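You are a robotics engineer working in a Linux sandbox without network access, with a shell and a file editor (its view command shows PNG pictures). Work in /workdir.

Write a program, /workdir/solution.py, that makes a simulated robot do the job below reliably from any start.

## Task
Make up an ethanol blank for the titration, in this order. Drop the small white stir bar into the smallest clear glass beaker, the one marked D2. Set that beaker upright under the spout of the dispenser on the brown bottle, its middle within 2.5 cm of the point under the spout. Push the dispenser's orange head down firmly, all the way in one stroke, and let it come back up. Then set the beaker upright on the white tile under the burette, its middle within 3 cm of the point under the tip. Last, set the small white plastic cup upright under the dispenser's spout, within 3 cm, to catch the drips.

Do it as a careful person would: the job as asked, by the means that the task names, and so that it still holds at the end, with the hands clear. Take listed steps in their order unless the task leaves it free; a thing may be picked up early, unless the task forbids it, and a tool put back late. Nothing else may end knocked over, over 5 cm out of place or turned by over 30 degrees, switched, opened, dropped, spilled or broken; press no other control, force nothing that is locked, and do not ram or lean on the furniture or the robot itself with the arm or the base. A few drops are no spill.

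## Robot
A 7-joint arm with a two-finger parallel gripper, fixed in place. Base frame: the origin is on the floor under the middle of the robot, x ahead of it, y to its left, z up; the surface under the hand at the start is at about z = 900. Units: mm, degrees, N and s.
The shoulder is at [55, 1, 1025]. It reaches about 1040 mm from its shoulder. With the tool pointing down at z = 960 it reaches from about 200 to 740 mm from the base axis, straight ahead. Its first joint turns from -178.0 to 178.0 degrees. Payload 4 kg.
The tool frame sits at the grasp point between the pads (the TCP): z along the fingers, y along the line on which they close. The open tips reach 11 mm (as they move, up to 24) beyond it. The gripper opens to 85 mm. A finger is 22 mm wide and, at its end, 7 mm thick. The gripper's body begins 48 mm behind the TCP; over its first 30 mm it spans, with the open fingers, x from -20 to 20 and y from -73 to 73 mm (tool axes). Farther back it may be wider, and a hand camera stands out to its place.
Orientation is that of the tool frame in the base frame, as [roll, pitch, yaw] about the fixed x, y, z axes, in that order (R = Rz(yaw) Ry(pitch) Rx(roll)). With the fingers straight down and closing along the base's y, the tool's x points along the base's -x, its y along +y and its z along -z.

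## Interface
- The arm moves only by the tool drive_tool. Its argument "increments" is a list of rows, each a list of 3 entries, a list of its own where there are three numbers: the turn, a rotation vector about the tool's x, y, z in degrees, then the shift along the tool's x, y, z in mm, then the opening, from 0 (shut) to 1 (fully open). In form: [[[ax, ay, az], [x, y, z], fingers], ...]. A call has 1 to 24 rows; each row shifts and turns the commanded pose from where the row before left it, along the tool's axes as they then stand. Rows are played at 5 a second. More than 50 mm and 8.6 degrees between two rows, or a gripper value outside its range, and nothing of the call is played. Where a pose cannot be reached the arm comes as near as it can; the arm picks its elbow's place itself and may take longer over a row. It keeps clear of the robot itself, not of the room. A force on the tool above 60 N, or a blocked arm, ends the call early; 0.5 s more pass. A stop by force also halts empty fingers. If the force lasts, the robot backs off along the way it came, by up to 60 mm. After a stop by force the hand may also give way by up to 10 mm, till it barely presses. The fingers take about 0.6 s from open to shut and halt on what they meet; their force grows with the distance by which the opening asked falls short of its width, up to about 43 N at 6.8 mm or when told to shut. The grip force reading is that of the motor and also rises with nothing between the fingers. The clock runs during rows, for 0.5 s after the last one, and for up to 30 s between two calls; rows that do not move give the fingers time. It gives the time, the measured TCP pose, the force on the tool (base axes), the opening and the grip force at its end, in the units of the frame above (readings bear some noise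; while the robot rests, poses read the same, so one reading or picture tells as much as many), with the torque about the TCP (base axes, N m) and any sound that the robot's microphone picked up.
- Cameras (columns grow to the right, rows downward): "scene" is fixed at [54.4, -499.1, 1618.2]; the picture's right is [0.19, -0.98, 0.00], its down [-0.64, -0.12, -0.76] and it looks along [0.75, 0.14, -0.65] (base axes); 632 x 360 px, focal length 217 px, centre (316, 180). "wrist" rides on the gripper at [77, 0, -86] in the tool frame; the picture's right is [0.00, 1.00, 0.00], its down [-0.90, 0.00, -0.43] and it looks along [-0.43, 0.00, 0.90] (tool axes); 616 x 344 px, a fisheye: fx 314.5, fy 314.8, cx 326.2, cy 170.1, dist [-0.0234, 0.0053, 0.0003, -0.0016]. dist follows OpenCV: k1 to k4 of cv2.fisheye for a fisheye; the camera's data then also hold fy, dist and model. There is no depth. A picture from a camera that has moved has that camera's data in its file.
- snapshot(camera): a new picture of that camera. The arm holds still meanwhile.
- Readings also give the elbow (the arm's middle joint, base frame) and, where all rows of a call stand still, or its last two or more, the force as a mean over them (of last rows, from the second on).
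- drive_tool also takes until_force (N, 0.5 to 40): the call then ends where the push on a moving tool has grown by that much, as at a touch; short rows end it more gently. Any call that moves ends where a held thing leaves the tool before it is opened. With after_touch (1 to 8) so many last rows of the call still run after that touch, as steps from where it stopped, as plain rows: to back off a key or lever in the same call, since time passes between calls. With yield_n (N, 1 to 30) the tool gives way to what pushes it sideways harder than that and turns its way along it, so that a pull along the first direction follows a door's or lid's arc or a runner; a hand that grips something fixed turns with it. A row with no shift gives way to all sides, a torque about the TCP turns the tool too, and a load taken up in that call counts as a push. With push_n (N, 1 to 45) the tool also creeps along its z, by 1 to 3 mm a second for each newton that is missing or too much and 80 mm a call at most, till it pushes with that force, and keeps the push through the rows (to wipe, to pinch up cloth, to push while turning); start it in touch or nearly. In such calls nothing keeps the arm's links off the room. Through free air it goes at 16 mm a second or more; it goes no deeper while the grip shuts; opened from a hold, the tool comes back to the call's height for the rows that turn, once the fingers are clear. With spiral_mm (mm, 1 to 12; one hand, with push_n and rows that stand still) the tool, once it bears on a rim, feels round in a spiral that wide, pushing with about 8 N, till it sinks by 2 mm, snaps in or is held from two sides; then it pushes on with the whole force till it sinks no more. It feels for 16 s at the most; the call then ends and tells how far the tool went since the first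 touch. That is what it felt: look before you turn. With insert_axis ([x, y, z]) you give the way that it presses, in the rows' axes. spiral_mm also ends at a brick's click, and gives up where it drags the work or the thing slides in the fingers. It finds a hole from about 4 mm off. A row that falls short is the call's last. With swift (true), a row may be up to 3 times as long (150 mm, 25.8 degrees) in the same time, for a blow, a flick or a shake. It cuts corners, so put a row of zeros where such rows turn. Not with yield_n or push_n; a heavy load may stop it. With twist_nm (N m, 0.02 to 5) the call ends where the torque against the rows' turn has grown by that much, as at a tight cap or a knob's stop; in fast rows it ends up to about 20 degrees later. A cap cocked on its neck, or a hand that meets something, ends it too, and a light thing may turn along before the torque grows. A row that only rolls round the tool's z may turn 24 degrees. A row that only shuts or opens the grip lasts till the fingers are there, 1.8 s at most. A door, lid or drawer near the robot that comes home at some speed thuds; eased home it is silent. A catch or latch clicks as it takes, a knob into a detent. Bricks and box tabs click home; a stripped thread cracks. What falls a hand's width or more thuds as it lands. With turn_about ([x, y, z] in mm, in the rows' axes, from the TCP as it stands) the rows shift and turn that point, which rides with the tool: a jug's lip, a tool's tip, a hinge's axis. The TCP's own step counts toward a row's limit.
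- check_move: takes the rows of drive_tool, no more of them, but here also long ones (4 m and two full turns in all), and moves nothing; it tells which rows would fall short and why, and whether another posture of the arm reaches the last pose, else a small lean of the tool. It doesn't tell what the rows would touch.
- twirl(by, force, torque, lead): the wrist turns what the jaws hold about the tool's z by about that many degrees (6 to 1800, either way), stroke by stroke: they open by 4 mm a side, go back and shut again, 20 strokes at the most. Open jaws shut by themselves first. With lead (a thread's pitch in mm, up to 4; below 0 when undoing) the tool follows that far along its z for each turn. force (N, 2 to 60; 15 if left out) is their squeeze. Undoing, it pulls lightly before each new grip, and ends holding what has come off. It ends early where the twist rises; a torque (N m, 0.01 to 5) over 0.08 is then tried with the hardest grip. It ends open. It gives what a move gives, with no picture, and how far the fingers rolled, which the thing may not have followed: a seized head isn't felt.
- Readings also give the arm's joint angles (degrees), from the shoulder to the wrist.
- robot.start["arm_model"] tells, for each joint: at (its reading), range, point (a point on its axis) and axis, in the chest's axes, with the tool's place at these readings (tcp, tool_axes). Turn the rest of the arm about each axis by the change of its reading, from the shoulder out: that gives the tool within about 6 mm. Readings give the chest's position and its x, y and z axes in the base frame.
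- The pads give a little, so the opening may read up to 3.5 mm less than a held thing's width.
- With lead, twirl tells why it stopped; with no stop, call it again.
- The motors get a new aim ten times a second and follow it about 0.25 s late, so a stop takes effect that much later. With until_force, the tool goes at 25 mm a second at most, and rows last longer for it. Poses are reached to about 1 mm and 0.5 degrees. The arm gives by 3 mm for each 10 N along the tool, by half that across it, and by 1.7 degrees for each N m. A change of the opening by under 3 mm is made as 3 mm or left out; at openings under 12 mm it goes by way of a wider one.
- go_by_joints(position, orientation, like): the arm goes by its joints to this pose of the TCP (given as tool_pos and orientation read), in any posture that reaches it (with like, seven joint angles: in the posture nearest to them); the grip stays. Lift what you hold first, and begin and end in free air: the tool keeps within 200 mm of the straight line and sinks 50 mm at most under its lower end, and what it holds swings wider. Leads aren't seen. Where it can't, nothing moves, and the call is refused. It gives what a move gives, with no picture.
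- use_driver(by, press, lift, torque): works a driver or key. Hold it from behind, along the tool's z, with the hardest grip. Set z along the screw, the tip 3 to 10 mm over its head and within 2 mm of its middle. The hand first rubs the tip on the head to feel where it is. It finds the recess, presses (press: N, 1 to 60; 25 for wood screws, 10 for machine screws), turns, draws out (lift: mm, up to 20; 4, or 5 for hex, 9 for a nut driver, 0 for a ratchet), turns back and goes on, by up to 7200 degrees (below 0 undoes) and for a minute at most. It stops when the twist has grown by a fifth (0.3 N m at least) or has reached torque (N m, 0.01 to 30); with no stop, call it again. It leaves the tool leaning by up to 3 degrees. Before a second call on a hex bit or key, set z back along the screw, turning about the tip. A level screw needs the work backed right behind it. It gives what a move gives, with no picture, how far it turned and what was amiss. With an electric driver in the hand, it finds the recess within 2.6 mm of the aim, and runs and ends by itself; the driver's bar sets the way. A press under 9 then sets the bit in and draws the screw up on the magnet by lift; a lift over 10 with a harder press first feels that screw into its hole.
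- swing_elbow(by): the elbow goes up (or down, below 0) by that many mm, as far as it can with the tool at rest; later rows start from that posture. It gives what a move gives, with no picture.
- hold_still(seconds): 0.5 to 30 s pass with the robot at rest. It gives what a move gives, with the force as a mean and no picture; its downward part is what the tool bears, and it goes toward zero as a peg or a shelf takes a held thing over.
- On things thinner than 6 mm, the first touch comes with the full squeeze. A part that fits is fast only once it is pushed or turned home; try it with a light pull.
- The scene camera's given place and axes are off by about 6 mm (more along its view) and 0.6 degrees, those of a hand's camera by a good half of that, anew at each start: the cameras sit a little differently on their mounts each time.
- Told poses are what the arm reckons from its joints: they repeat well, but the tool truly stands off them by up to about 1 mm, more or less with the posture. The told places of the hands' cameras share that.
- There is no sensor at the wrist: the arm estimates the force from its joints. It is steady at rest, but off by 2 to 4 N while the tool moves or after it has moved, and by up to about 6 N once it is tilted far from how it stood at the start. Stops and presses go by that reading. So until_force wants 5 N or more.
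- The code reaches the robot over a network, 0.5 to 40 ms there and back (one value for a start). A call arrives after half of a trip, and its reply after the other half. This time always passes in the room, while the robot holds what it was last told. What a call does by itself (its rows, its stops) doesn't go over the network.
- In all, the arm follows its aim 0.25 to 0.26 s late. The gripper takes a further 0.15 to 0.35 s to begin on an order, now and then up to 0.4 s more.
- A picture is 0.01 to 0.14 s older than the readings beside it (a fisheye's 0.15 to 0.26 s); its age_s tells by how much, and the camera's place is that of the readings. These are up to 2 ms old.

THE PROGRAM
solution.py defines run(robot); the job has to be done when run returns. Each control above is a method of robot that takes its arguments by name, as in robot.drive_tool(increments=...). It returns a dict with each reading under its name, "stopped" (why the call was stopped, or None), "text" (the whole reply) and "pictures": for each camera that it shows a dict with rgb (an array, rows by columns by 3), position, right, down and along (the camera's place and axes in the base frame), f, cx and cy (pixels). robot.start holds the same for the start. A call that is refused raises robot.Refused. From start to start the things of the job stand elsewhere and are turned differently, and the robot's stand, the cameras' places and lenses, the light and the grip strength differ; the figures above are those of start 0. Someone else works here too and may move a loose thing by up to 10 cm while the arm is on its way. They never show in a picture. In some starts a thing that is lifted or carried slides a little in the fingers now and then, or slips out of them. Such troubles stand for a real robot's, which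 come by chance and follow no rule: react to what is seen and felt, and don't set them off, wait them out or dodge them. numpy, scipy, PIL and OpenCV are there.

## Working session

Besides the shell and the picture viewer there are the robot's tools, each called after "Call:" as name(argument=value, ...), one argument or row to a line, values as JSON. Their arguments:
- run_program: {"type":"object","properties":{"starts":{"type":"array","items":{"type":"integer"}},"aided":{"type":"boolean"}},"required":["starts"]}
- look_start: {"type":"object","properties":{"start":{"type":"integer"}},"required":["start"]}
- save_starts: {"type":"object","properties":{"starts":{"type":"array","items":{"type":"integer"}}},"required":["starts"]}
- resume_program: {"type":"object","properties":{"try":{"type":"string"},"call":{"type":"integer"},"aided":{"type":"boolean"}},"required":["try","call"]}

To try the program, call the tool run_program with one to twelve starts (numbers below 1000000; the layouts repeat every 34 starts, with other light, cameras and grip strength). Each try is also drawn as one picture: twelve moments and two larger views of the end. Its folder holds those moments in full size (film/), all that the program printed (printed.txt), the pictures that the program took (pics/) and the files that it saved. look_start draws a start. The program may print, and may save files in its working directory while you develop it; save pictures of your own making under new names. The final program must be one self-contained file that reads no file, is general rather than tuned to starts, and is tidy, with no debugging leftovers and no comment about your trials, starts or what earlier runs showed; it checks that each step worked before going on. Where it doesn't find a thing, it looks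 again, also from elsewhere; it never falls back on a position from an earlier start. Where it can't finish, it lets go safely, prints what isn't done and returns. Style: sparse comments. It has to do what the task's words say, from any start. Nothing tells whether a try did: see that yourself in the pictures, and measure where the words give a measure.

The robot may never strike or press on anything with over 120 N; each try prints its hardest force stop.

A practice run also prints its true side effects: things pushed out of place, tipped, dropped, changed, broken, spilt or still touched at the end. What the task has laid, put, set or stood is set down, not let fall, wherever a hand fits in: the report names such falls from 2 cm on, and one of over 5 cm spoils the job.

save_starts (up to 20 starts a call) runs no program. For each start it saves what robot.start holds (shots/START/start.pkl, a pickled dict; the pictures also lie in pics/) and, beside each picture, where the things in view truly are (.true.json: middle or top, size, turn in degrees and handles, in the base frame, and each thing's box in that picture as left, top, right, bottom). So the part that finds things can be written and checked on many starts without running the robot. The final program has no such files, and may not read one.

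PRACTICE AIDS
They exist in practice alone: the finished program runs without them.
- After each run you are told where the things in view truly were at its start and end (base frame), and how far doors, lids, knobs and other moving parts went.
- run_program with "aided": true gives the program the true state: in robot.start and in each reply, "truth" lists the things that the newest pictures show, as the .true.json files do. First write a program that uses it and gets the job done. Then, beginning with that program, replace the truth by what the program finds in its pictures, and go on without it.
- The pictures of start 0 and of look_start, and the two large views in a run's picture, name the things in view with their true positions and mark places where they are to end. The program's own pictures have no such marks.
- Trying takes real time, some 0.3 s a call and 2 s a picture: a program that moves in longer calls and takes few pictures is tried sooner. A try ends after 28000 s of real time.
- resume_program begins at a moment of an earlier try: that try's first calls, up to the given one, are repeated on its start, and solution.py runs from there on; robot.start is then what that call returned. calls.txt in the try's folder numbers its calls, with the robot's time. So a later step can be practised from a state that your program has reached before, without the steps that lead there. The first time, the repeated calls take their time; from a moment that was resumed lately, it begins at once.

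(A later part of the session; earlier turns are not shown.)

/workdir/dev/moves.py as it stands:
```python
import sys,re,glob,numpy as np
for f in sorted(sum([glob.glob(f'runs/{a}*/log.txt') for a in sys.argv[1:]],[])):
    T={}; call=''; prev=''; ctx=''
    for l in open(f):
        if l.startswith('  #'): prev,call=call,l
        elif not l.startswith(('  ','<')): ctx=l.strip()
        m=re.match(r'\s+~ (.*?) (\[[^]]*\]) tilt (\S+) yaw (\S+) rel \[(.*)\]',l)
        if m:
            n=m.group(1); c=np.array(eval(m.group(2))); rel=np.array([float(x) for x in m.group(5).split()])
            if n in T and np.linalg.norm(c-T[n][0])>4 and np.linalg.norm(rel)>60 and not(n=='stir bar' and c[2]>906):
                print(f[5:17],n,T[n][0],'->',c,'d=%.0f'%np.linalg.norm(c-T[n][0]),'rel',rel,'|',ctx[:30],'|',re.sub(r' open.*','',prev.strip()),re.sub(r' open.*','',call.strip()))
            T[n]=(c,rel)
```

Call:
run_program(
  starts=[60,61,62,63,64,65,66,67,68,69,70,71],
  aided=true,
)

```text
start 60: the program ran to its end; ended at 296 s after 241 calls; force stops 0; side effects: none; picture: runs/024_start60/film.png
truly, at the start (base frame, mm): stir bar middle [418.0, 183.0, 905.0], turned 73.0 degrees; beaker middle [347.0, 376.0, 936.0], turned -34.0 degrees; dispenser filling spot top [595.0, 170.0, 900.0], turned -90.0 degrees; dispenser piston middle [730.0, 170.0, 1207.0], slid to -0.0 (shut 0.0, open 25.0); burette tile top [620.0, -120.0, 912.0], turned -90.0 degrees; sample cup middle [294.0, 131.0, 923.0], turned 114.0 degrees; conical flask middle [360.0, -50.0, 970.0], turned -90.0 degrees; burette stopcock middle [593.0, -120.0, 1137.0], turned to -0.0 degrees (shut 0.0, open 90.0); bottle-top dispenser middle [694.0, 170.0, 1030.0], turned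 -90.0 degrees
truly, at the end (base frame, mm): stir bar middle [614.0, -107.0, 921.0], turned 42.0 degrees; beaker middle [621.0, -114.0, 948.0], turned -96.0 degrees; dispenser filling spot top [595.0, 170.0, 900.0], turned -90.0 degrees; dispenser piston middle [730.0, 170.0, 1207.0], slid to -0.0 (shut 0.0, open 25.0); burette tile top [620.0, -120.0, 912.0], turned -90.0 degrees; sample cup middle [597.0, 174.0, 923.0], turned 120.0 degrees; bottle-top dispenser middle [694.0, 170.0, 1030.0], turned -90.0 degrees; bottle cap middle [630.0, 370.0, 1021.0], turned -90.0 degrees; measuring cylinder middle [500.0, 390.0, 1000.0], turned -90.0 degrees; media bottle middle [630.0, 370.0, 965.0], turned -90.0 degrees; conical flask middle [360.0, -50.0, 970.0], turned -90.0 degrees; burette stopcock middle [593.0, -120.0, 1137.0], turned to -0.0 degrees (shut 0.0, open 90.0); bottle cap middle [780.0, 370.0, 1021.0], turned -90.0 degrees; media bottle middle [780.0, 370.0, 965.0], turned -90.0 degrees; bottle cap middle [610.0, 510.0, 1059.0], turned -90.0 degrees; media bottle middle [610.0, 510.0, 984.0], turned -90.0 degrees
truly, parts that move: dispenser piston slides from 0 (shut) to 25 (open) mm: -0 at the start, -0 to 25 on the way, -0 at the end; burette stopcock turns from 0 (shut) to 90 (open) degrees: -0 at the start, -0 to -0 on the way, -0 at the end; titration top drawer slides from 0 (shut) to 380 (open) mm: 0 at the start, 0 to 0 on the way, 0 at the end; titration second drawer slides from 0 (shut) to 380 (open) mm: 0 at the start, 0 to 0 on the way, 0 at the end; spray bottle trigger turns from 0 (shut) to 20 (open) degrees: -0 at the start, -0 to -0 on the way, -0 at the end
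Done. | pics 63 calls 241 wall 334

start 61: the program ran to its end; ended at 295 s after 236 calls; force stops 0; side effects: none; picture: runs/024_start61/film.png
truly, at the start (base frame, mm): stir bar middle [283.0, 397.0, 905.0], turned -144.0 degrees; beaker middle [183.0, 203.0, 936.0], turned 99.0 degrees; dispenser filling spot top [495.0, 170.0, 900.0], turned -90.0 degrees; dispenser piston middle [630.0, 170.0, 1207.0], slid to -0.0 (shut 0.0, open 25.0); burette tile top [520.0, -120.0, 912.0], turned -90.0 degrees; sample cup middle [286.0, 283.0, 923.0], turned 127.0 degrees; burette stopcock middle [493.0, -120.0, 1137.0], turned to -0.0 degrees (shut 0.0, open 90.0); conical flask middle [260.0, -50.0, 970.0], turned -90.0 degrees; bottle-top dispenser middle [594.0, 170.0, 1030.0], turned -90.0 degrees; bottle cap middle [530.0, 370.0, 1021.0], turned -90.0 degrees; measuring cylinder middle [400.0, 390.0, 1000.0], turned -90.0 degrees
truly, at the end (base frame, mm): stir bar middle [523.0, -119.0, 921.0], turned -116.0 degrees; beaker middle [523.0, -121.0, 948.0], turned 110.0 degrees; dispenser filling spot top [495.0, 170.0, 900.0], turned -90.0 degrees; dispenser piston middle [630.0, 170.0, 1207.0], slid to -0.0 (shut 0.0, open 25.0); burette tile top [520.0, -120.0, 912.0], turned -90.0 degrees; sample cup middle [497.0, 171.0, 923.0], turned 116.0 degrees; bottle-top dispenser middle [594.0, 170.0, 1030.0], turned -90.0 degrees; bottle cap middle [530.0, 370.0, 1021.0], turned -90.0 degrees; measuring cylinder middle [400.0, 390.0, 1000.0], turned -90.0 degrees; media bottle middle [530.0, 370.0, 965.0], turned -90.0 degrees; conical flask middle [260.0, -50.0, 970.0], turned -90.0 degrees; burette stopcock middle [493.0, -120.0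, 1137.0], turned to -0.0 degrees (shut 0.0, open 90.0); bottle cap middle [680.0, 370.0, 1021.0], turned -90.0 degrees; media bottle middle [680.0, 370.0, 965.0], turned -90.0 degrees; bottle cap middle [510.0, 510.0, 1059.0], turned -90.0 degrees; media bottle middle [510.0, 510.0, 984.0], turned -90.0 degrees
truly, parts that move: dispenser piston slides from 0 (shut) to 25 (open) mm: -0 at the start, -0 to 25 on the way, -0 at the end; burette stopcock turns from 0 (shut) to 90 (open) degrees: -0 at the start, -0 to -0 on the way, -0 at the end; spray bottle trigger turns from 0 (shut) to 20 (open) degrees: -0 at the start, -0 to -0 on the way, -0 at the end; titration second drawer slides from 0 (shut) to 380 (open) mm: 0 at the start, 0 to 0 on the way, 0 at the end
Done. | pics 62 calls 236 wall 371

start 62: the program ran to its end; ended at 313 s after 247 calls; force stops 0; side effects: none; picture: runs/024_start62/film.png
truly, at the start (base frame, mm): stir bar middle [248.0, 313.0, 905.0], turned 92.0 degrees; beaker middle [324.0, 100.0, 936.0], turned -66.0 degrees; dispenser filling spot top [545.0, 170.0, 900.0], turned -90.0 degrees; dispenser piston middle [680.0, 170.0, 1207.0], slid to -0.0 (shut 0.0, open 25.0); burette tile top [570.0, -120.0, 912.0], turned -90.0 degrees; sample cup middle [205.0, -90.0, 923.0], turned -96.0 degrees; burette stopcock middle [543.0, -120.0, 1137.0], turned to -0.0 degrees (shut 0.0, open 90.0); bottle-top dispenser middle [644.0, 170.0, 1030.0], turned -90.0 degrees; conical flask middle [310.0, -50.0, 970.0], turned -90.0 degrees; bottle cap middle [580.0, 370.0, 1021.0], turned -90.0 degrees; media bottle middle [580.0, 370.0, 965.0], turned -90.0 degrees; measuring cylinder middle [450.0, 390.0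, 1000.0], turned -90.0 degrees; bottle cap middle [730.0, 370.0, 1021.0], turned -90.0 degrees; media bottle middle [730.0, 370.0, 965.0], turned -90.0 degrees; bottle cap middle [560.0, 510.0, 1059.0], turned -90.0 degrees
truly, at the end (base frame, mm): stir bar middle [573.0, -123.0, 921.0], turned 16.0 degrees; beaker middle [571.0, -120.0, 948.0], turned -92.0 degrees; dispenser filling spot top [545.0, 170.0, 900.0], turned -90.0 degrees; dispenser piston middle [680.0, 170.0, 1207.0], slid to -0.0 (shut 0.0, open 25.0); burette tile top [570.0, -120.0, 912.0], turned -90.0 degrees; sample cup middle [553.0, 170.0, 923.0], turned -106.0 degrees; bottle-top dispenser middle [644.0, 170.0, 1030.0], turned -90.0 degrees; bottle cap middle [580.0, 370.0, 1021.0], turned -90.0 degrees; media bottle middle [580.0, 370.0, 965.0], turned -90.0 degrees; measuring cylinder middle [450.0, 390.0, 1000.0], turned -90.0 degrees; conical flask middle [310.0, -50.0, 970.0], turned -90.0 degrees; burette stopcock middle [543.0, -120.0, 1137.0], turned to -0.0 degrees (shut 0.0, open 90.0); bottle cap middle [730.0, 370.0, 1021.0], turned -90.0 degrees; media bottle middle [730.0, 370.0, 965.0], turned -90.0 degrees; bottle cap middle [560.0, 510.0, 1059.0], turned -90.0 degrees; media bottle middle [560.0, 510.0, 984.0], turned -90.0 degrees
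truly, parts that move: dispenser piston slides from 0 (shut) to 25 (open) mm: -0 at the start, -0 to 25 on the way, -0 at the end; burette stopcock turns from 0 (shut) to 90 (open) degrees: -0 at the start, -0 to -0 on the way, -0 at the end; spray bottle trigger turns from 0 (shut) to 20 (open) degrees: -0 at the start, -0 to -0 on the way, -0 at the end
Done. | pics 64 calls 247 wall 367

start 63: the program ran to its end; ended at 300 s after 239 calls; force stops 0; side effects: none; picture: runs/024_start63/film.png
truly, at the start (base frame, mm): stir bar middle [554.0, 279.0, 905.0], turned -80.0 degrees; beaker middle [455.0, 94.0, 936.0], turned -64.0 degrees; dispenser filling spot top [576.0, -194.0, 900.0], turned -135.0 degrees; dispenser piston middle [672.0, -290.0, 1207.0], slid to -0.0 (shut 0.0, open 25.0); burette tile top [389.0, -417.0, 912.0], turned -135.0 degrees; sample cup middle [277.0, -20.0, 923.0], turned -101.0 degrees; conical flask middle [255.0, -184.0, 970.0], turned -135.0 degrees; measuring cylinder middle [665.0, 28.0, 1000.0], turned -135.0 degrees; bottle cap middle [742.0, -78.0, 1021.0], turned -135.0 degrees; bottle-top dispenser middle [646.0, -265.0, 1030.0], turned -135.0 degrees; media bottle middle [742.0, -78.0, 965.0], turned -135.0 degrees
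truly, at the end (base frame, mm): stir bar middle [392.0, -424.0, 921.0], turned -158.0 degrees; beaker middle [388.0, -417.0, 948.0], turned -124.0 degrees; dispenser filling spot top [576.0, -194.0, 900.0], turned -135.0 degrees; dispenser piston middle [672.0, -290.0, 1207.0], slid to -0.0 (shut 0.0, open 25.0); burette tile top [389.0, -417.0, 912.0], turned -135.0 degrees; sample cup middle [577.0, -195.0, 923.0], turned -101.0 degrees; bottle-top dispenser middle [646.0, -265.0, 1030.0], turned -135.0 degrees; bottle cap middle [742.0, -78.0, 1021.0], turned -135.0 degrees; measuring cylinder middle [665.0, 28.0, 1000.0], turned -135.0 degrees; media bottle middle [742.0, -78.0, 965.0], turned -135.0 degrees; conical flask middle [255.0, -184.0, 970.0], turned -135.0 degrees; bottle cap middle [849.0, -184.0, 1021.0], turned -135.0 degrees; media bottle middle [849.0, -184.0, 965.0], turned -135.0 degrees; bottle cap middle [827.0, 35.0, 1059.0], turned -135.0 degrees; media bottle middle [827.0, 35.0, 984.0], turned -135.0 degrees; titration top drawer middle [606.0, 16.0, 692.0], slid to 0.0 (shut 0.0, open 380.0)
truly, parts that move: dispenser piston slides from 0 (shut) to 25 (open) mm: -0 at the start, -0 to 25 on the way, -0 at the end; burette stopcock turns from 0 (shut) to 90 (open) degrees: -0 at the start, -0 to -0 on the way, -0 at the end; fume hood light switch turns from 0 (shut) to 90 (open) degrees: -0 at the start, -0 to -0 on the way, -0 at the end; fume hood fan switch turns from 0 (shut) to 90 (open) degrees: -0 at the start, -0 to -0 on the way, -0 at the end; titration top drawer slides from 0 (shut) to 380 (open) mm: 0 at the start, 0 to 0 on the way, 0 at the end; titration second drawer slides from 0 (shut) to 380 (open) mm: 0 at the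 start, 0 to 0 on the way, 0 at the end; spray bottle trigger turns from 0 (shut) to 20 (open) degrees: -0 at the start, -0 to -0 on the way, -0 at the end
Done. | pics 62 calls 239 wall 359

start 64: the program ran to its end; ended at 311 s after 247 calls; force stops 0; side effects: none; picture: runs/024_start64/film.png
truly, at the start (base frame, mm): stir bar middle [226.0, 483.0, 905.0], turned 101.0 degrees; beaker middle [260.0, 322.0, 936.0], turned 4.0 degrees; dispenser filling spot top [495.0, 220.0, 900.0], turned -90.0 degrees; dispenser piston middle [630.0, 220.0, 1207.0], slid to -0.0 (shut 0.0, open 25.0); burette tile top [520.0, -70.0, 912.0], turned -90.0 degrees; sample cup middle [171.0, 301.0, 923.0], turned 150.0 degrees; burette stopcock middle [493.0, -70.0, 1137.0], turned to -0.0 degrees (shut 0.0, open 90.0); conical flask middle [260.0, 0.0, 970.0], turned -90.0 degrees; bottle-top dispenser middle [594.0, 220.0, 1030.0], turned -90.0 degrees; bottle cap middle [530.0, 420.0, 1021.0], turned -90.0 degrees; measuring cylinder middle [400.0, 440.0, 1000.0], turned -90.0 degrees
truly, at the end (base frame, mm): stir bar middle [521.0, -75.0, 921.0], turned -10.0 degrees; beaker middle [522.0, -72.0, 948.0], turned -96.0 degrees; dispenser filling spot top [495.0, 220.0, 900.0], turned -90.0 degrees; dispenser piston middle [630.0, 220.0, 1207.0], slid to -0.0 (shut 0.0, open 25.0); burette tile top [520.0, -70.0, 912.0], turned -90.0 degrees; sample cup middle [498.0, 221.0, 923.0], turned 91.0 degrees; bottle-top dispenser middle [594.0, 220.0, 1030.0], turned -90.0 degrees; bottle cap middle [530.0, 420.0, 1021.0], turned -90.0 degrees; measuring cylinder middle [400.0, 440.0, 1000.0], turned -90.0 degrees; media bottle middle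 [530.0, 420.0, 965.0], turned -90.0 degrees; conical flask middle [260.0, 0.0, 970.0], turned -90.0 degrees; burette stopcock middle [493.0, -70.0, 1137.0], turned to -0.0 degrees (shut 0.0, open 90.0); bottle cap middle [680.0, 420.0, 1021.0], turned -90.0 degrees; media bottle middle [680.0, 420.0, 965.0], turned -90.0 degrees; bottle cap middle [510.0, 560.0, 1059.0], turned -90.0 degrees; media bottle middle [510.0, 560.0, 984.0], turned -90.0 degrees
truly, parts that move: dispenser piston slides from 0 (shut) to 25 (open) mm: -0 at the start, -0 to 25 on the way, -0 at the end; burette stopcock turns from 0 (shut) to 90 (open) degrees: -0 at the start, -0 to -0 on the way, -0 at the end; ultrasonic bath time dial turns from 0 (shut) to 90 (open) degrees: 0 at the start, 0 to 0 on the way, 0 at the end; spray bottle trigger turns from 0 (shut) to 20 (open) degrees: -0 at the start, -0 to -0 on the way, -0 at the end; titration top drawer slides from 0 (shut) to 380 (open) mm: 0 at the start, 0 to 0 on the way, 0 at the end
Done. | pics 65 calls 247 wall 360

start 65: the program ran to its end; ended at 363 s after 293 calls; force stops 0; side effects: none; picture: runs/024_start65/film.png
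truly, at the start (base frame, mm): stir bar middle [274.0, 263.0, 905.0], turned 108.0 degrees; beaker middle [284.0, 185.0, 936.0], turned -68.0 degrees; dispenser filling spot top [595.0, -30.0, 900.0], turned -90.0 degrees; dispenser piston middle [730.0, -30.0, 1207.0], slid to -0.0 (shut 0.0, open 25.0); burette tile top [620.0, -320.0, 912.0], turned -90.0 degrees; sample cup middle [362.0, -348.0, 923.0], turned 21.0 degrees; measuring cylinder middle [500.0, 190.0, 1000.0], turned -90.0 degrees; conical flask middle [360.0, -250.0, 970.0], turned -90.0 degrees; bottle cap middle [630.0, 170.0, 1021.0], turned -90.0 degrees; media bottle middle [630.0, 170.0, 965.0], turned -90.0 degrees; burette stopcock middle [593.0, -320.0, 1137.0], turned to -0.0 degrees (shut 0.0, open 90.0); bottle-top dispenser middle [694.0, -30.0, 1030.0], turned -90.0 degrees; bottle cap middle [610.0, 310.0, 1059.0], turned -90.0 degrees; media bottle middle [610.0, 310.0, 984.0], turned -90.0 degrees
truly, at the end (base frame, mm): stir bar middle [626.0, -327.0, 921.0], turned 16.0 degrees; beaker middle [624.0, -320.0, 948.0], turned -147.0 degrees; dispenser filling spot top [595.0, -30.0, 900.0], turned -90.0 degrees; dispenser piston middle [730.0, -30.0, 1207.0], slid to -0.0 (shut 0.0, open 25.0); burette tile top [620.0, -320.0, 912.0], turned -90.0 degrees; sample cup middle [593.0, -28.0, 923.0], turned 0.0 degrees; bottle-top dispenser middle [694.0, -30.0, 1030.0], turned -90.0 degrees; bottle cap middle [630.0, 170.0, 1021.0], turned -90.0 degrees; measuring cylinder middle [500.0, 190.0, 1000.0], turned -90.0 degrees; media bottle middle [630.0, 170.0, 965.0], turned -90.0 degrees; conical flask middle [360.0, -250.0, 970.0], turned -90.0 degrees; bottle cap middle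 [780.0, 170.0, 1021.0], turned -90.0 degrees; burette stopcock middle [593.0, -320.0, 1137.0], turned to -0.0 degrees (shut 0.0, open 90.0); media bottle middle [780.0, 170.0, 965.0], turned -90.0 degrees; media bottle middle [610.0, 310.0, 984.0], turned -90.0 degrees; titration top drawer middle [468.0, 140.0, 692.0], slid to 0.0 (shut 0.0, open 380.0)
truly, parts that move: dispenser piston slides from 0 (shut) to 25 (open) mm: -0 at the start, -0 to 25 on the way, -0 at the end; burette stopcock turns from 0 (shut) to 90 (open) degrees: -0 at the start, -0 to -0 on the way, -0 at the end; titration top drawer slides from 0 (shut) to 380 (open) mm: 0 at the start, 0 to 0 on the way, 0 at the end; titration second drawer slides from 0 (shut) to 380 (open) mm: 0 at the start, 0 to 0 on the way, 0 at the end; spray bottle trigger turns from 0 (shut) to 20 (open) degrees: -0 at the start, -0 to -0 on the way, -0 at the end; ultrasonic bath time dial turns from 0 (shut) to 90 (open) degrees: 0 at the start, 0 to 0 on the way, 0 at the end
Done. | pics 75 calls 293 wall 441

start 66: the program ran to its end; ended at 287 s after 222 calls; force stops 0; side effects: none; picture: runs/024_start66/film.png
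truly, at the start (base frame, mm): stir bar middle [368.0, 526.0, 905.0], turned -31.0 degrees; beaker middle [424.0, 253.0, 936.0], turned -83.0 degrees; dispenser filling spot top [595.0, 220.0, 900.0], turned -90.0 degrees; dispenser piston middle [730.0, 220.0, 1207.0], slid to -0.0 (shut 0.0, open 25.0); burette tile top [620.0, -70.0, 912.0], turned -90.0 degrees; sample cup middle [402.0, 146.0, 923.0], turned -86.0 degrees; conical flask middle [360.0, 0.0, 970.0], turned -90.0 degrees; burette stopcock middle [593.0, -70.0, 1137.0], turned to -0.0 degrees (shut 0.0, open 90.0); spoon spatula middle [360.0, -400.0, 903.0], turned 170.0 degrees
truly, at the end (base frame, mm): stir bar middle [612.0, -74.0, 921.0], turned -73.0 degrees; beaker middle [620.0, -70.0, 948.0], turned -101.0 degrees; dispenser filling spot top [595.0, 220.0, 900.0], turned -90.0 degrees; dispenser piston middle [730.0, 220.0, 1207.0], slid to -0.0 (shut 0.0, open 25.0); burette tile top [620.0, -70.0, 912.0], turned -90.0 degrees; sample cup middle [595.0, 219.0, 923.0], turned -88.0 degrees; bottle-top dispenser middle [694.0, 220.0, 1030.0], turned -90.0 degrees; bottle cap middle [630.0, 420.0, 1021.0], turned -90.0 degrees; measuring cylinder middle [500.0, 440.0, 1000.0], turned -90.0 degrees; media bottle middle [630.0, 420.0, 965.0], turned -90.0 degrees; conical flask middle [360.0, 0.0, 970.0], turned -90.0 degrees; bottle cap middle [780.0, 420.0, 1021.0], turned -90.0 degrees; media bottle middle [780.0, 420.0, 965.0], turned -90.0 degrees; bottle cap middle [610.0, 560.0, 1059.0], turned -90.0 degrees; media bottle middle [610.0, 560.0, 984.0], turned -90.0 degrees; titration top drawer middle [468.0, 390.0, 692.0], slid to 0.0 (shut 0.0, open 380.0)
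truly, parts that move: dispenser piston slides from 0 (shut) to 25 (open) mm: -0 at the start, -0 to 25 on the way, -0 at the end; burette stopcock turns from 0 (shut) to 90 (open) degrees: -0 at the start, -0 to -0 on the way, -0 at the end; titration top drawer slides from 0 (shut) to 380 (open) mm: 0 at the start, 0 to 0 on the way, 0 at the end; titration second drawer slides from 0 (shut) to 380 (open) mm: 0 at the start, 0 to 0 on the way, 0 at the end; spray bottle trigger turns from 0 (shut) to 20 (open) degrees: -0 at the start, -0 to -0 on the way, -0 at the end
Done. | pics 57 calls 222 wall 312

start 67: the program ran to its end; ended at 335 s after 251 calls; force stops 0; side effects: none; picture: runs/024_start67/film.png
truly, at the start (base frame, mm): stir bar middle [213.0, 382.0, 905.0], turned -23.0 degrees; beaker middle [284.0, 196.0, 936.0], turned -122.0 degrees; dispenser filling spot top [495.0, 170.0, 900.0], turned -90.0 degrees; dispenser piston middle [630.0, 170.0, 1207.0], slid to -0.0 (shut 0.0, open 25.0); burette tile top [520.0, -120.0, 912.0], turned -90.0 degrees; sample cup middle [183.0, 101.0, 923.0], turned 164.0 degrees; burette stopcock middle [493.0, -120.0, 1137.0], turned to -0.0 degrees (shut 0.0, open 90.0); conical flask middle [260.0, -50.0, 970.0], turned -90.0 degrees; bottle-top dispenser middle [594.0, 170.0, 1030.0], turned -90.0 degrees; bottle cap middle [530.0, 370.0, 1021.0], turned -90.0 degrees
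truly, at the end (base frame, mm): stir bar middle [529.0, -116.0, 921.0], turned -77.0 degrees; beaker middle [521.0, -118.0, 948.0], turned -152.0 degrees; dispenser filling spot top [495.0, 170.0, 900.0], turned -90.0 degrees; dispenser piston middle [630.0, 170.0, 1207.0], slid to -0.0 (shut 0.0, open 25.0); burette tile top [520.0, -120.0, 912.0], turned -90.0 degrees; sample cup middle [496.0, 168.0, 923.0], turned -126.0 degrees; bottle-top dispenser middle [594.0, 170.0, 1030.0], turned -90.0 degrees; bottle cap middle [530.0, 370.0, 1021.0], turned -90.0 degrees; measuring cylinder middle [400.0, 390.0, 1000.0], turned -90.0 degrees; media bottle middle [530.0, 370.0, 965.0], turned -90.0 degrees; conical flask middle [260.0, -50.0, 970.0], turned -90.0 degrees; burette stopcock middle [493.0, -120.0, 1137.0], turned to -0.0 degrees (shut 0.0, open 90.0); bottle cap middle [680.0, 370.0, 1021.0], turned -90.0 degrees; media bottle middle [680.0, 370.0, 965.0], turned -90.0 degrees; bottle cap middle [510.0, 510.0, 1059.0], turned -90.0 degrees; media bottle middle [510.0, 510.0, 984.0], turned -90.0 degrees
truly, parts that move: dispenser piston slides from 0 (shut) to 25 (open) mm: -0 at the start, -0 to 25 on the way, -0 at the end; burette stopcock turns from 0 (shut) to 90 (open) degrees: -0 at the start, -0 to -0 on the way, -0 at the end; spray bottle trigger turns from 0 (shut) to 20 (open) degrees: -0 at the start, -0 to -0 on the way, -0 at the end; ultrasonic bath time dial turns from 0 (shut) to 90 (open) degrees: 0 at the start, 0 to 0 on the way, 0 at the end
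Done. | pics 61 calls 251 wall 376

start 68: the program ran to its end; ended at 295 s after 237 calls; force stops 0; side effects: none; picture: runs/024_start68/film.png
truly, at the start (base frame, mm): stir bar middle [337.0, -199.0, 905.0], turned -120.0 degrees; beaker middle [499.0, 66.0, 936.0], turned 29.0 degrees; dispenser filling spot top [541.0, -301.0, 900.0], turned -135.0 degrees; dispenser piston middle [636.0, -396.0, 1207.0], slid to -0.0 (shut 0.0, open 25.0); burette tile top [354.0, -523.0, 912.0], turned -135.0 degrees; sample cup middle [412.0, -32.0, 923.0], turned 25.0 degrees; measuring cylinder middle [629.0, -78.0, 1000.0], turned -135.0 degrees; conical flask middle [219.0, -290.0, 970.0], turned -135.0 degrees; bottle cap middle [707.0, -184.0, 1021.0], turned -135.0 degrees; media bottle middle [707.0, -184.0, 965.0], turned -135.0 degrees; bottle cap middle [792.0, -71.0, 1059.0], turned -135.0 degrees
truly, at the end (base frame, mm): stir bar middle [352.0, -522.0, 921.0], turned -142.0 degrees; beaker middle [353.0, -522.0, 948.0], turned -39.0 degrees; dispenser filling spot top [541.0, -301.0, 900.0], turned -135.0 degrees; dispenser piston middle [636.0, -396.0, 1207.0], slid to -0.0 (shut 0.0, open 25.0); burette tile top [354.0, -523.0, 912.0], turned -135.0 degrees; sample cup middle [539.0, -300.0, 923.0], turned -6.0 degrees; bottle-top dispenser middle [611.0, -371.0, 1030.0], turned -135.0 degrees; bottle cap middle [707.0, -184.0, 1021.0], turned -135.0 degrees; measuring cylinder middle [629.0, -78.0, 1000.0], turned -135.0 degrees; media bottle middle [707.0, -184.0, 965.0], turned -135.0 degrees; conical flask middle [219.0, -290.0, 970.0], turned -135.0 degrees; burette stopcock middle [335.0, -504.0, 1137.0],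 turned to -0.0 degrees (shut 0.0, open 90.0); bottle cap middle [813.0, -290.0, 1021.0], turned -135.0 degrees; media bottle middle [813.0, -290.0, 965.0], turned -135.0 degrees; bottle cap middle [792.0, -71.0, 1059.0], turned -135.0 degrees; media bottle middle [792.0, -71.0, 984.0], turned -135.0 degrees
truly, parts that move: dispenser piston slides from 0 (shut) to 25 (open) mm: -0 at the start, -0 to 25 on the way, -0 at the end; burette stopcock turns from 0 (shut) to 90 (open) degrees: -0 at the start, -0 to -0 on the way, -0 at the end; fume hood light switch turns from 0 (shut) to 90 (open) degrees: -0 at the start, -0 to -0 on the way, -0 at the end; fume hood fan switch turns from 0 (shut) to 90 (open) degrees: -0 at the start, -0 to -0 on the way, -0 at the end; titration top drawer slides from 0 (shut) to 380 (open) mm: 0 at the start, 0 to 0 on the way, 0 at the end; titration second drawer slides from 0 (shut) to 380 (open) mm: 0 at the start, 0 to 0 on the way, 0 at the end; spray bottle trigger turns from 0 (shut) to 20 (open) degrees: -0 at the start, -0 to -0 on the way, -0 at the end
Done. | pics 61 calls 237 wall 349

start 69: the program ran to its end; ended at 312 s after 237 calls; force stops 0; side effects: none; picture: runs/024_start69/film.png
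truly, at the start (base frame, mm): stir bar middle [295.0, 327.0, 905.0], turned -24.0 degrees; beaker middle [297.0, 429.0, 936.0], turned 79.0 degrees; dispenser filling spot top [495.0, 220.0, 900.0], turned -90.0 degrees; dispenser piston middle [630.0, 220.0, 1207.0], slid to -0.0 (shut 0.0, open 25.0); burette tile top [520.0, -70.0, 912.0], turned -90.0 degrees; sample cup middle [323.0, 109.0, 923.0], turned 55.0 degrees; burette stopcock middle [493.0, -70.0, 1137.0], turned to -0.0 degrees (shut 0.0, open 90.0); conical flask middle [260.0, 0.0, 970.0], turned -90.0 degrees; bottle-top dispenser middle [594.0, 220.0, 1030.0], turned -90.0 degrees; spray bottle middle [710.0, -260.0, 1035.0], turned -180.0 degrees
truly, at the end (base frame, mm): stir bar middle [510.0, -63.0, 921.0], turned 62.0 degrees; beaker middle [519.0, -68.0, 948.0], turned 10.0 degrees; dispenser filling spot top [495.0, 220.0, 900.0], turned -90.0 degrees; dispenser piston middle [630.0, 220.0, 1207.0], slid to -0.0 (shut 0.0, open 25.0); burette tile top [520.0, -70.0, 912.0], turned -90.0 degrees; sample cup middle [497.0, 223.0, 923.0], turned 83.0 degrees; bottle-top dispenser middle [594.0, 220.0, 1030.0], turned -90.0 degrees; bottle cap middle [530.0, 420.0, 1021.0], turned -90.0 degrees; measuring cylinder middle [400.0, 440.0, 1000.0], turned -90.0 degrees; media bottle middle [530.0, 420.0, 965.0], turned -90.0 degrees; conical flask middle [260.0, 0.0, 970.0], turned -90.0 degrees; burette stopcock middle [493.0, -70.0, 1137.0], turned to -0.0 degrees (shut 0.0, open 90.0); bottle cap middle [680.0, 420.0, 1021.0], turned -90.0 degrees; media bottle middle [680.0, 420.0, 965.0], turned -90.0 degrees; bottle cap middle [510.0, 560.0, 1059.0], turned -90.0 degrees; media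 bottle middle [510.0, 560.0, 984.0], turned -90.0 degrees
truly, parts that move: dispenser piston slides from 0 (shut) to 25 (open) mm: -0 at the start, -0 to 25 on the way, -0 at the end; burette stopcock turns from 0 (shut) to 90 (open) degrees: -0 at the start, -0 to -0 on the way, -0 at the end; ultrasonic bath time dial turns from 0 (shut) to 90 (open) degrees: 0 at the start, 0 to 0 on the way, 0 at the end; spray bottle trigger turns from 0 (shut) to 20 (open) degrees: -0 at the start, -0 to -0 on the way, -0 at the end
Done. | pics 61 calls 237 wall 382

start 70: the program ran to its end; ended at 287 s after 234 calls; force stops 0; side effects: none; picture: runs/024_start70/film.png
truly, at the start (base frame, mm): stir bar middle [364.0, 206.0, 905.0], turned -63.0 degrees; beaker middle [367.0, 64.0, 936.0], turned 97.0 degrees; dispenser filling spot top [595.0, 170.0, 900.0], turned -90.0 degrees; dispenser piston middle [730.0, 170.0, 1207.0], slid to -0.0 (shut 0.0, open 25.0); burette tile top [620.0, -120.0, 912.0], turned -90.0 degrees; sample cup middle [257.0, 278.0, 923.0], turned -93.0 degrees; burette stopcock middle [593.0, -120.0, 1137.0], turned to -0.0 degrees (shut 0.0, open 90.0); conical flask middle [360.0, -50.0, 970.0], turned -90.0 degrees; bottle-top dispenser middle [694.0, 170.0, 1030.0], turned -90.0 degrees; bottle cap middle [630.0, 370.0, 1021.0], turned -90.0 degrees; measuring cylinder middle [500.0, 390.0, 1000.0], turned -90.0 degrees; media bottle middle [630.0, 370.0, 965.0], turned -90.0 degrees; bottle cap middle [780.0, 370.0, 1021.0], turned -90.0 degrees; bottle cap middle [610.0, 510.0, 1059.0], turned -90.0 degrees; media bottle middle [780.0, 370.0, 965.0], turned -90.0 degrees
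truly, at the end (base frame, mm): stir bar middle [612.0, -118.0, 921.0], turned -106.0 degrees; beaker middle [621.0, -121.0, 948.0], turned 78.0 degrees; dispenser filling spot top [595.0, 170.0, 900.0], turned -90.0 degrees; dispenser piston middle [730.0, 170.0, 1207.0], slid to -0.0 (shut 0.0, open 25.0); burette tile top [620.0, -120.0, 912.0], turned -90.0 degrees; sample cup middle [594.0, 167.0, 923.0], turned -152.0 degrees; bottle-top dispenser middle [694.0, 170.0, 1030.0], turned -90.0 degrees; bottle cap middle [630.0, 370.0, 1021.0], turned -90.0 degrees; measuring cylinder middle [500.0, 390.0, 1000.0], turned -90.0 degrees; media bottle middle [630.0, 370.0, 965.0], turned -90.0 degrees; conical flask middle [360.0, -50.0, 970.0], turned -90.0 degrees; burette stopcock middle [593.0, -120.0, 1137.0], turned to -0.0 degrees (shut 0.0, open 90.0); bottle cap middle [780.0, 370.0, 1021.0], turned -90.0 degrees; media bottle middle [780.0, 370.0, 965.0], turned -90.0 degrees; bottle cap middle [610.0, 510.0, 1059.0], turned -90.0 degrees; media bottle middle [610.0, 510.0, 984.0], turned -90.0 degrees
truly, parts that move: dispenser piston slides from 0 (shut) to 25 (open) mm: -0 at the start, -0 to 25 on the way, -0 at the end; burette stopcock turns from 0 (shut) to 90 (open) degrees: -0 at the start, -0 to -0 on the way, -0 at the end; titration top drawer slides from 0 (shut) to 380 (open) mm: 0 at the start, 0 to 0 on the way, 0 at the end; titration second drawer slides from 0 (shut) to 380 (open) mm: 0 at the start, 0 to 0 on the way, 0 at the end; spray bottle trigger turns from 0 (shut) to 20 (open) degrees: -0 at the start, -0 to -0 on the way, -0 at the end
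Done. | pics 61 calls 234 wall 340

start 71: the program ran to its end; ended at 283 s after 231 calls; force stops 0; side effects: none; picture: runs/024_start71/film.png
truly, at the start (base frame, mm): stir bar middle [638.0, 178.0, 905.0], turned 22.0 degrees; beaker middle [395.0, -11.0, 936.0], turned -160.0 degrees; dispenser filling spot top [576.0, -194.0, 900.0], turned -135.0 degrees; dispenser piston middle [672.0, -290.0, 1207.0], slid to -0.0 (shut 0.0, open 25.0); burette tile top [389.0, -417.0, 912.0], turned -135.0 degrees; sample cup middle [328.0, -129.0, 923.0], turned 172.0 degrees; measuring cylinder middle [665.0, 28.0, 1000.0], turned -135.0 degrees; bottle cap middle [827.0, 35.0, 1059.0], turned -135.0 degrees; media bottle middle [742.0, -78.0, 965.0], turned -135.0 degrees; media bottle middle [827.0, 35.0, 984.0], turned -135.0 degrees; conical flask middle [255.0, -184.0, 970.0], turned -135.0 degrees
truly, at the end (base frame, mm): stir bar middle [385.0, -424.0, 921.0], turned -42.0 degrees; beaker middle [391.0, -417.0, 948.0], turned 152.0 degrees; dispenser filling spot top [576.0, -194.0, 900.0], turned -135.0 degrees; dispenser piston middle [672.0, -290.0, 1207.0], slid to -0.0 (shut 0.0, open 25.0); burette tile top [389.0, -417.0, 912.0], turned -135.0 degrees; sample cup middle [583.0, -194.0, 923.0], turned -138.0 degrees; bottle-top dispenser middle [646.0, -265.0, 1030.0], turned -135.0 degrees; bottle cap middle [742.0, -78.0, 1021.0], turned -135.0 degrees; measuring cylinder middle [665.0, 28.0, 1000.0], turned -135.0 degrees; media bottle middle [742.0, -78.0, 965.0], turned -135.0 degrees; conical flask middle [255.0, -184.0, 970.0], turned -135.0 degrees; burette stopcock middle [370.0, -398.0, 1137.0], turned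 to -0.0 degrees (shut 0.0, open 90.0); bottle cap middle [849.0, -184.0, 1021.0], turned -135.0 degrees; media bottle middle [849.0, -184.0, 965.0], turned -135.0 degrees; bottle cap middle [827.0, 35.0, 1059.0], turned -135.0 degrees; media bottle middle [827.0, 35.0, 984.0], turned -135.0 degrees
truly, parts that move: dispenser piston slides from 0 (shut) to 25 (open) mm: -0 at the start, -0 to 25 on the way, -0 at the end; burette stopcock turns from 0 (shut) to 90 (open) degrees: -0 at the start, -0 to -0 on the way, -0 at the end; fume hood light switch turns from 0 (shut) to 90 (open) degrees: -0 at the start, -0 to -0 on the way, -0 at the end; fume hood fan switch turns from 0 (shut) to 90 (open) degrees: -0 at the start, -0 to -0 on the way, -0 at the end; titration top drawer slides from 0 (shut) to 380 (open) mm: 0 at the start, 0 to 0 on the way, 0 at the end; spray bottle trigger turns from 0 (shut) to 20 (open) degrees: -0 at the start, -0 to -0 on the way, -0 at the end
Done. | pics 60 calls 231 wall 356
```

```bash
cd /workdir; python dev/sum.py 024 | cut -c1-260; python dev/moves.py 024 | cut -c1-200; python dev/margins.py 024 | tail -20 | cut -c1-200
```

```text
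024_start60 Done. | pics 62 q1 -31 117 q3 -22 81 sw 2
024_start61 Done. | pics 61 q1 -30 94 q3 -55 54 sw 1
024_start62 Done. | pics 63 q1 -63 85 q3 -62 66 sw 4
024_start63 Done. | pics 61 q1 -33 96 q3 -28 59 sw 1
024_start64 Done. | pics 64 q1 -32 96 q3 -27 59 sw 1
      p30 not stayed
024_start65 Done. | pics 74 q1 -65 86 q3 -33 48 sw 2
      #72 set_aside beaker [273.6, 265.3, 900.0, 109.0]
      p27 pick_bar = False
024_start66 Done. | pics 56 q1 -34 75 q3 -28 39 sw 1
024_start67 Done. | pics 60 q1 -56 176 q3 -63 136 sw 7
      #155 short:'row 2 (row 2: joint 1 at its end (1 is at the shoulder); short by 
      #157 short:'row 2 (row 2: joint 1 at its end (1 is at the shoulder); short by 
      #158 travel False
      #164 unfold
024_start68 Done. | pics 60 q1 -37 61 q3 -28 59 sw 1
024_start69 Done. | pics 60 q1 -31 77 q3 -45 41 sw 1
024_start70 Done. | pics 60 q1 -31 85 q3 -26 42 sw 1
024_start71 Done. | pics 59 q1 -35 59 q3 -27 41 sw 1
024_start60/ depth 47 push 23 in [] {'beaker': 0.19, 'stir bar': 0.44, 'cup': 0.27}
024_start61/ depth 47 push 31 in [] {'beaker': 0.22, 'stir bar': 0.42, 'cup': 0.26}
024_start62/ depth 47 push 24 in [] {'beaker': 0.13, 'stir bar': 0.41, 'cup': 0.26}
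024_start63/ depth 47 push 21 in [] {'beaker': 0.24, 'stir bar': 0.43, 'cup': 0.26}
024_start64/ depth 46 push 27 in [] {'beaker': 0.18, 'stir bar': 0.38, 'cup': 0.31}
024_start65/ depth 48 push 23 in [] {'beaker': 0.15, 'stir bar': 0.41, 'cup': 0.24}
024_start66/ depth 48 push 22 in [] {'beaker': 0.12, 'stir bar': 0.4, 'cup': 0.28}
024_start67/ depth 48 push 26 in [] {'beaker': 0.2, 'stir bar': 0.43, 'cup': 0.29}
024_start68/ depth 46 push 22 in [] {'beaker': 0.14, 'stir bar': 0.31, 'cup': 0.21}
024_start69/ depth 46 push 32 in [] {'beaker': 0.13, 'stir bar': 0.42, 'cup': 0.24}
024_start70/ depth 46 push 23 in [] {'beaker': 0.13, 'stir bar': 0.35, 'cup': 0.26}
024_start71/ depth 48 push 23 in [] {'beaker': 0.13, 'stir bar': 0.38, 'cup': 0.26}
```

View /workdir/runs/024_start65/film.png

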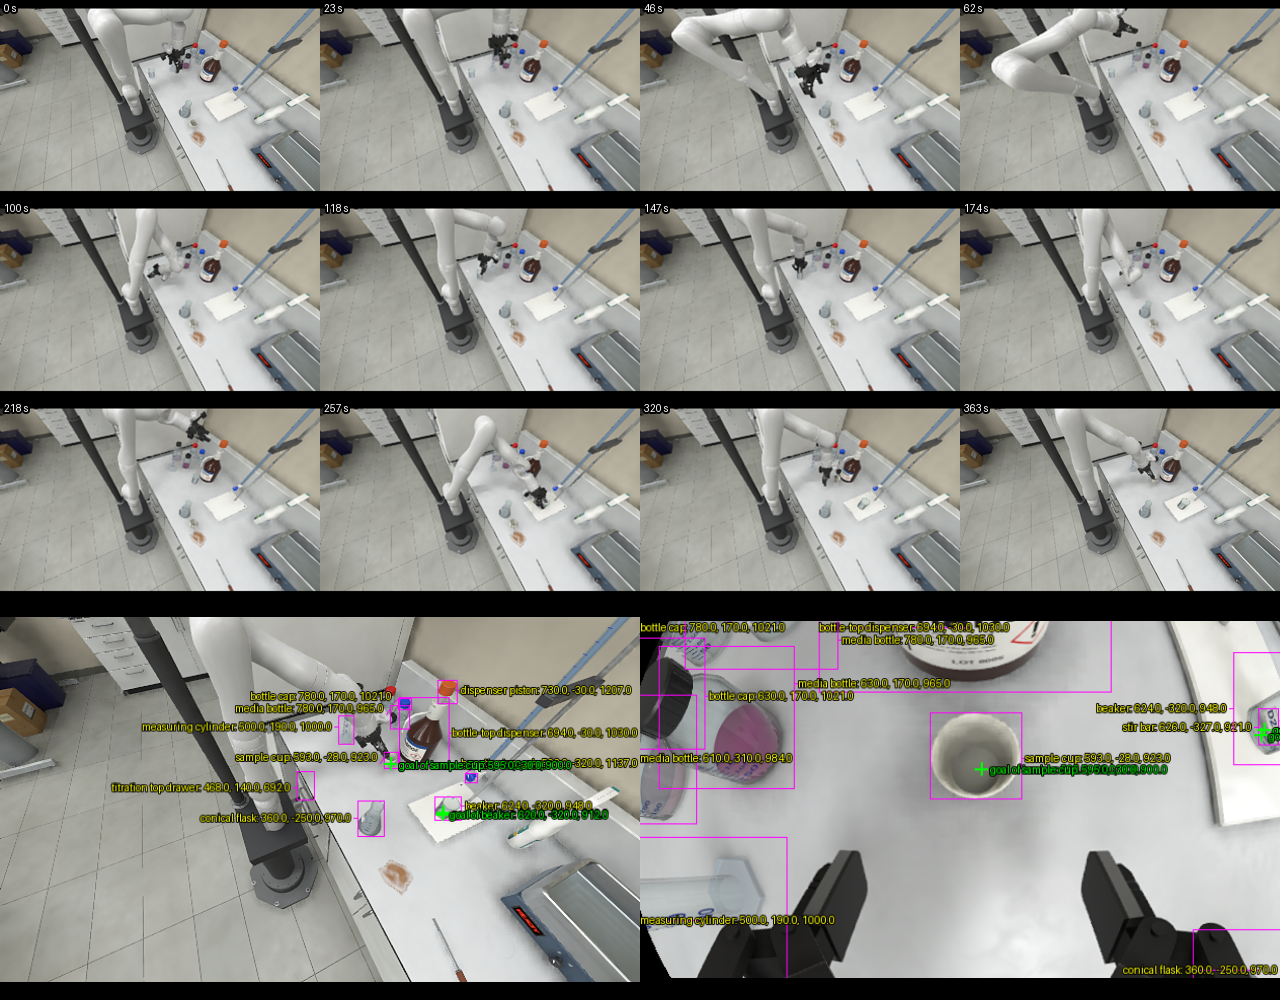

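```bash
cd /workdir && awk '/#118 /{f=1} /#172 /{f=0} f' runs/024_start67/log.txt | grep -v "~\|pose_in\|slid\|  pic" | cut -c1-175
```

```text
(no output)
```

```bash
cd /workdir && awk '/^move beaker/{f=1} /#17[0-9] /{exit} f' runs/024_start67/log.txt | grep -v "~\|pose_in\|slid\|  pic\|search" | cut -c1-165
```

```text
move beaker [494.5, 168.4, 900.0] 10
> find beaker
  #98 drive_tool t=128.9 [251.1, 166.6, 1049.2] open 84.7 0.1 F [-0.5, -0.3, -0.6] q [58, -22, 10, 125, 6, 58, -8]  
< < travel = True [0.0s]
< find = [285.2, 196.5, 900.0, 0.0] [0.2s]
> find cup
  #101 drive_tool t=132.5 [208.6, 176.7, 1068.7] open 84.7 0.0 F [-0.5, -0.5, -0.1] q [42, -16, -22, 117, 12, 73, -76]  
  #102 drive_tool t=134.2 [155.4, 134.7, 1105.8] open 84.7 0.0 F [0.7, -1.5, -1.0] q [34, -16, -32, 109, 8, 93, -115]  
< < travel = True [0.4s]
< find = [185.8, 100.9, 900.0, 0.0] [0.6s]
> transfer beaker [494.5, 168.4, 900.0] 50
< < plan_move = ([283.5, 198.0, 946.9, 278.5, 50.0], arr) [0.1s]
  #105 drive_tool t=136.2 [155.5, 134.9, 1105.6] open 84.7 0.1 F [0.5, -1.5, -1.2] q [34, -16, -32, 109, 8, 93, -115]  [('mean force', [0.52, -1.45, -1.15])]
  #106 drive_tool t=139.1 [180.8, 203.8, 1063.8] open 84.7 0.1 F [-0.7, -0.5, -0.1] q [46, -6, -8, 109, -4, 82, -36]  
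  #107 drive_tool t=141.4 [206.6, 220.9, 1032.4] open 84.7 0.0 F [0.4, -2.7, -0.2] q [54, 17, -13, 97, 9, 95, 10]  
  #108 drive_tool t=143.8 [233.7, 239.5, 1001.4] open 84.7 0.0 F [0.8, -2.4, -1.5] q [72, 25, -26, 109, 40, 93, 25]  
< < travel = True [0.4s]
< < stayed beaker = [288.9, 190.3, 900.0, 0.0] [0.0s]
  #111 drive_tool t=147.3 [282.0, 195.7, 947.1] open 84.7 0.0 F [1.7, -2.4, -1.8] q [66, 27, -23, 121, 47, 80, 22]  
  #112 drive_tool t=148.4 [281.9, 195.6, 947.3] open 54.3 30.3 F [1.8, -2.6, -0.9] q [66, 27, -23, 121, 47, 80, 22]  [('mean force', [1.72, -2.47, -1.19])]
> > carry arr
  #113 drive_tool t=149.7 [284.1, 198.6, 972.3] open 53.9 29.5 F [1.9, -2.2, -1.2] q [65, 24, -23, 119, 46, 83, 26]  
  #116 drive_tool t=152.4 [341.0, 189.5, 971.5] open 53.9 29.7 F [0.1, -1.8, -0.9] q [58, 23, -21, 119, 52, 78, 32]  
  #119 drive_tool t=155.1 [400.0, 182.0, 972.0] open 53.9 30.1 F [0.6, -3.0, -3.7] q [51, 24, -18, 118, 59, 73, 38]  
  #122 drive_tool t=157.5 [445.7, 175.3, 971.6] open 53.9 30.0 F [1.2, -3.2, -1.5] q [46, 24, -16, 118, 64, 67, 44]  
  #125 drive_tool t=160.0 [493.0, 169.3, 972.2] open 53.9 29.6 F [0.4, -1.4, -1.4] q [41, 24, -14, 116, 70, 61, 48]  
> > release
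  #128 drive_tool t=163.9 [492.9, 169.5, 947.6] open 53.9 30.3 F [1.1, 0.4, 0.5] q [42, 27, -14, 118, 73, 60, 43] stopped in row 11: the force on the tool changed by
  #129 drive_tool t=165.0 [492.9, 169.5, 947.6] open 85.1 0.0 F [1.2, 0.3, 0.0] q [42, 27, -14, 118, 73, 60, 43]  [('mean force', [1.2, 0.31, 0.09])]
> > > withdraw
  #130 drive_tool t=167.1 [436.0, 202.3, 1002.1] open 85.1 0.1 F [-0.6, -1.3, 0.7] q [48, 21, -18, 115, 62, 70, 48]  
> find beaker
  #131 drive_tool t=169.7 [389.2, 179.6, 1008.5] open 84.7 0.0 F [0.2, -1.1, -2.4] q [30, 17, -16, 98, 21, 76, 57]  
  #132 drive_tool t=171.6 [379.3, 155.8, 1017.2] open 85.1 0.1 F [-0.2, -0.7, -0.4] q [13, 4, -8, 108, -6, 61, 47]  
  #133 drive_tool t=173.5 [425.0, 143.7, 1033.0] open 85.1 0.0 F [0.6, 0.4, -0.8] q [7, -7, -13, 126, -6, 28, 6]  
< < travel = True [0.4s]
< find = [494.9, 169.5, 900.0, 0.0] [0.6s]
dispense
> head_is_up
  #136 drive_tool t=179.5 [517.0, 196.8, 1248.2] open 85.1 0.1 F [0.3, -2.1, 0.1] q [17, 4, -41, 103, 76, 69, -100]  
< < travel = True [0.4s]
< head_is_up = True [0.5s]
  #139 drive_tool t=182.0 [516.7, 197.2, 1247.2] open 0.0 29.1 F [0.7, -1.7, 0.2] q [18, 4, -41, 103, 76, 69, -100]  [('mean force', [0.72, -1.67, 0.19])]
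  #140 drive_tool t=185.5 [621.8, 168.3, 1286.6] open 0.0 29.8 F [1.8, -0.1, -0.9] q [-6, 10, -29, 69, 9, 58, -5]  
< travel = True [0.4s]
  #141 drive_tool t=187.4 [621.3, 167.7, 1268.6] open 0.0 30.3 F [1.2, -1.6, 0.5] q [-7, 10, -29, 73, 8, 54, -5]  
  #142 drive_tool t=188.9 [620.5, 168.0, 1220.7] open 0.0 27.0 F [-0.3, -1.3, 26.4] q [-7, 7, -28, 86, 9, 40, -7]  
  #143 drive_tool t=191.4 [625.6, 168.3, 1286.6] open 0.0 29.6 F [1.5, -0.4, -1.2] q [-5, 10, -28, 69, 9, 57, -6]  
  #144 drive_tool t=192.9 [625.6, 168.5, 1286.6] open 85.1 0.1 F [1.5, -0.3, -1.2] q [-5, 10, -28, 69, 9, 57, -6]  [('mean force', [1.47, -0.38, -1.14])]
> head_is_up
  #145 drive_tool t=195.2 [516.1, 196.4, 1247.4] open 85.1 0.0 F [1.3, -0.8, 0.0] q [18, 4, -40, 103, 76, 68, -99]  
< < travel = True [0.0s]
< head_is_up = True [0.1s]
move beaker [521.0, -118.0, 912.0] 12
> find beaker
  #148 drive_tool t=199.1 [427.8, 143.3, 1033.5] open 85.1 0.0 F [0.7, -0.9, 0.2] q [64, -11, 36, 127, 20, 28, -20]  
< < travel = True [0.4s]
< find = [494.9, 169.5, 900.0, 0.0] [0.6s]
> transfer beaker [521.0, -118.0, 912.0] 50
< < plan_move = ([492.7, 170.3, 946.9, 318.5, 50.0], arr) [0.5s]
  #151 drive_tool t=201.5 [427.7, 143.1, 1033.8] open 85.1 0.1 F [0.4, -0.8, 0.3] q [64, -11, 36, 128, 20, 28, -19]  [('mean force', [0.35, -0.82, 0.37])]
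  #152 drive_tool t=204.1 [381.0, 149.0, 1024.5] open 85.1 0.1 F [-0.8, -0.5, 0.5] q [134, -16, 100, 106, 14, 68, 34]  
  #153 drive_tool t=206.0 [391.4, 176.9, 1017.6] open 85.1 0.0 F [-0.7, -2.5, -1.3] q [174, -28, 109, 100, 43, 88, 42]  
  #154 swing_elbow t=207.0 [391.6, 176.7, 1017.5] open 85.1 0.0 F [-0.6, -2.6, -1.1] q [176, -26, 113, 100, 41, 86, 44]  [('out of reach, approached as far as the ar
  #155 drive_tool t=208.1 [399.6, 182.4, 1015.7] open 85.1 0.0 F [-0.1, -1.9, 0.0] q [176, -42, 91, 103, 58, 103, 33]  [('out of reach, approached as far as the arm 
  #156 swing_elbow t=209.0 [399.5, 182.3, 1015.8] open 85.1 0.0 F [0.1, -1.9, 0.0] q [176, -39, 95, 103, 56, 100, 35]  [('out of reach, approached as far as the arm 
  #157 drive_tool t=209.9 [400.1, 182.6, 1014.8] open 85.1 0.0 F [0.3, -1.6, 0.3] q [175, -38, 96, 103, 56, 99, 36]  [('out of reach, approached as far as the arm ca
  #158 swing_elbow t=210.8 [400.1, 182.4, 1014.8] open 85.1 0.1 F [0.2, -1.6, 0.3] q [175, -38, 96, 103, 56, 99, 36]  [('out of reach, approached as far as the arm c
< < travel = False [0.4s]
> find beaker
  #159 drive_tool t=213.6 [362.8, 87.1, 1114.6] open 85.1 0.1 F [-0.2, -2.3, -2.2] q [140, -24, 90, 90, 27, 102, 14]  
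  #160 swing_elbow t=215.2 [363.1, 87.3, 1114.3] open 85.1 0.0 F [-0.3, -1.3, -1.8] q [148, -12, 116, 89, 17, 97, 30]  [('out of reach, approached as far as the arm 
  #161 drive_tool t=217.5 [339.9, -0.6, 1200.5] open 85.1 0.1 F [-0.5, -0.8, -1.5] q [122, 8, 136, 83, -6, 103, 13]  
< < < travel = True [0.4s]
  #162 drive_tool t=218.2 [339.9, -0.1, 1200.2] open 85.1 0.0 F [-0.3, -0.8, -1.5] q [122, 8, 136, 83, -6, 103, 13]  
  #163 swing_elbow t=219.1 [339.9, -0.1, 1200.2] open 85.1 0.1 F [-0.3, -0.9, -1.5] q [122, 8, 136, 83, -6, 103, 13]  [('out of reach, approached as far as the arm c
  #164 go_by_joints t=225.8 [340.1, -0.4, 1199.8] open 85.1 0.1 F [-1.2, -0.9, -0.4] q [5, -4, 4, 82, 0, 102, 0]  
  #165 drive_tool t=228.0 [425.7, 143.4, 1034.0] open 85.1 0.1 F [1.7, -0.2, -0.8] q [9, -7, -10, 126, -4, 28, 5]  
< < travel = True [0.4s]
< find = [494.9, 169.5, 900.0, 0.0] [0.6s]
> transfer beaker [521.0, -118.0, 912.0] 50
< < plan_move = ([494.1, 167.3, 946.9, 48.9, 50.0], arr) [0.5s]
  #168 drive_tool t=230.4 [426.4, 143.7, 1033.8] open 85.1 0.1 F [2.5, 0.0, -1.1] q [9, -7, -10, 126, -4, 28, 5]  [('mean force', [2.46, -0.03, -1.14])]
  #169 drive_tool t=233.0 [396.5, 113.2, 1014.7] open 85.1 0.0 F [0.0, -0.5, -0.5] q [-4, 7, -31, 107, 11, 63, -62]  
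```

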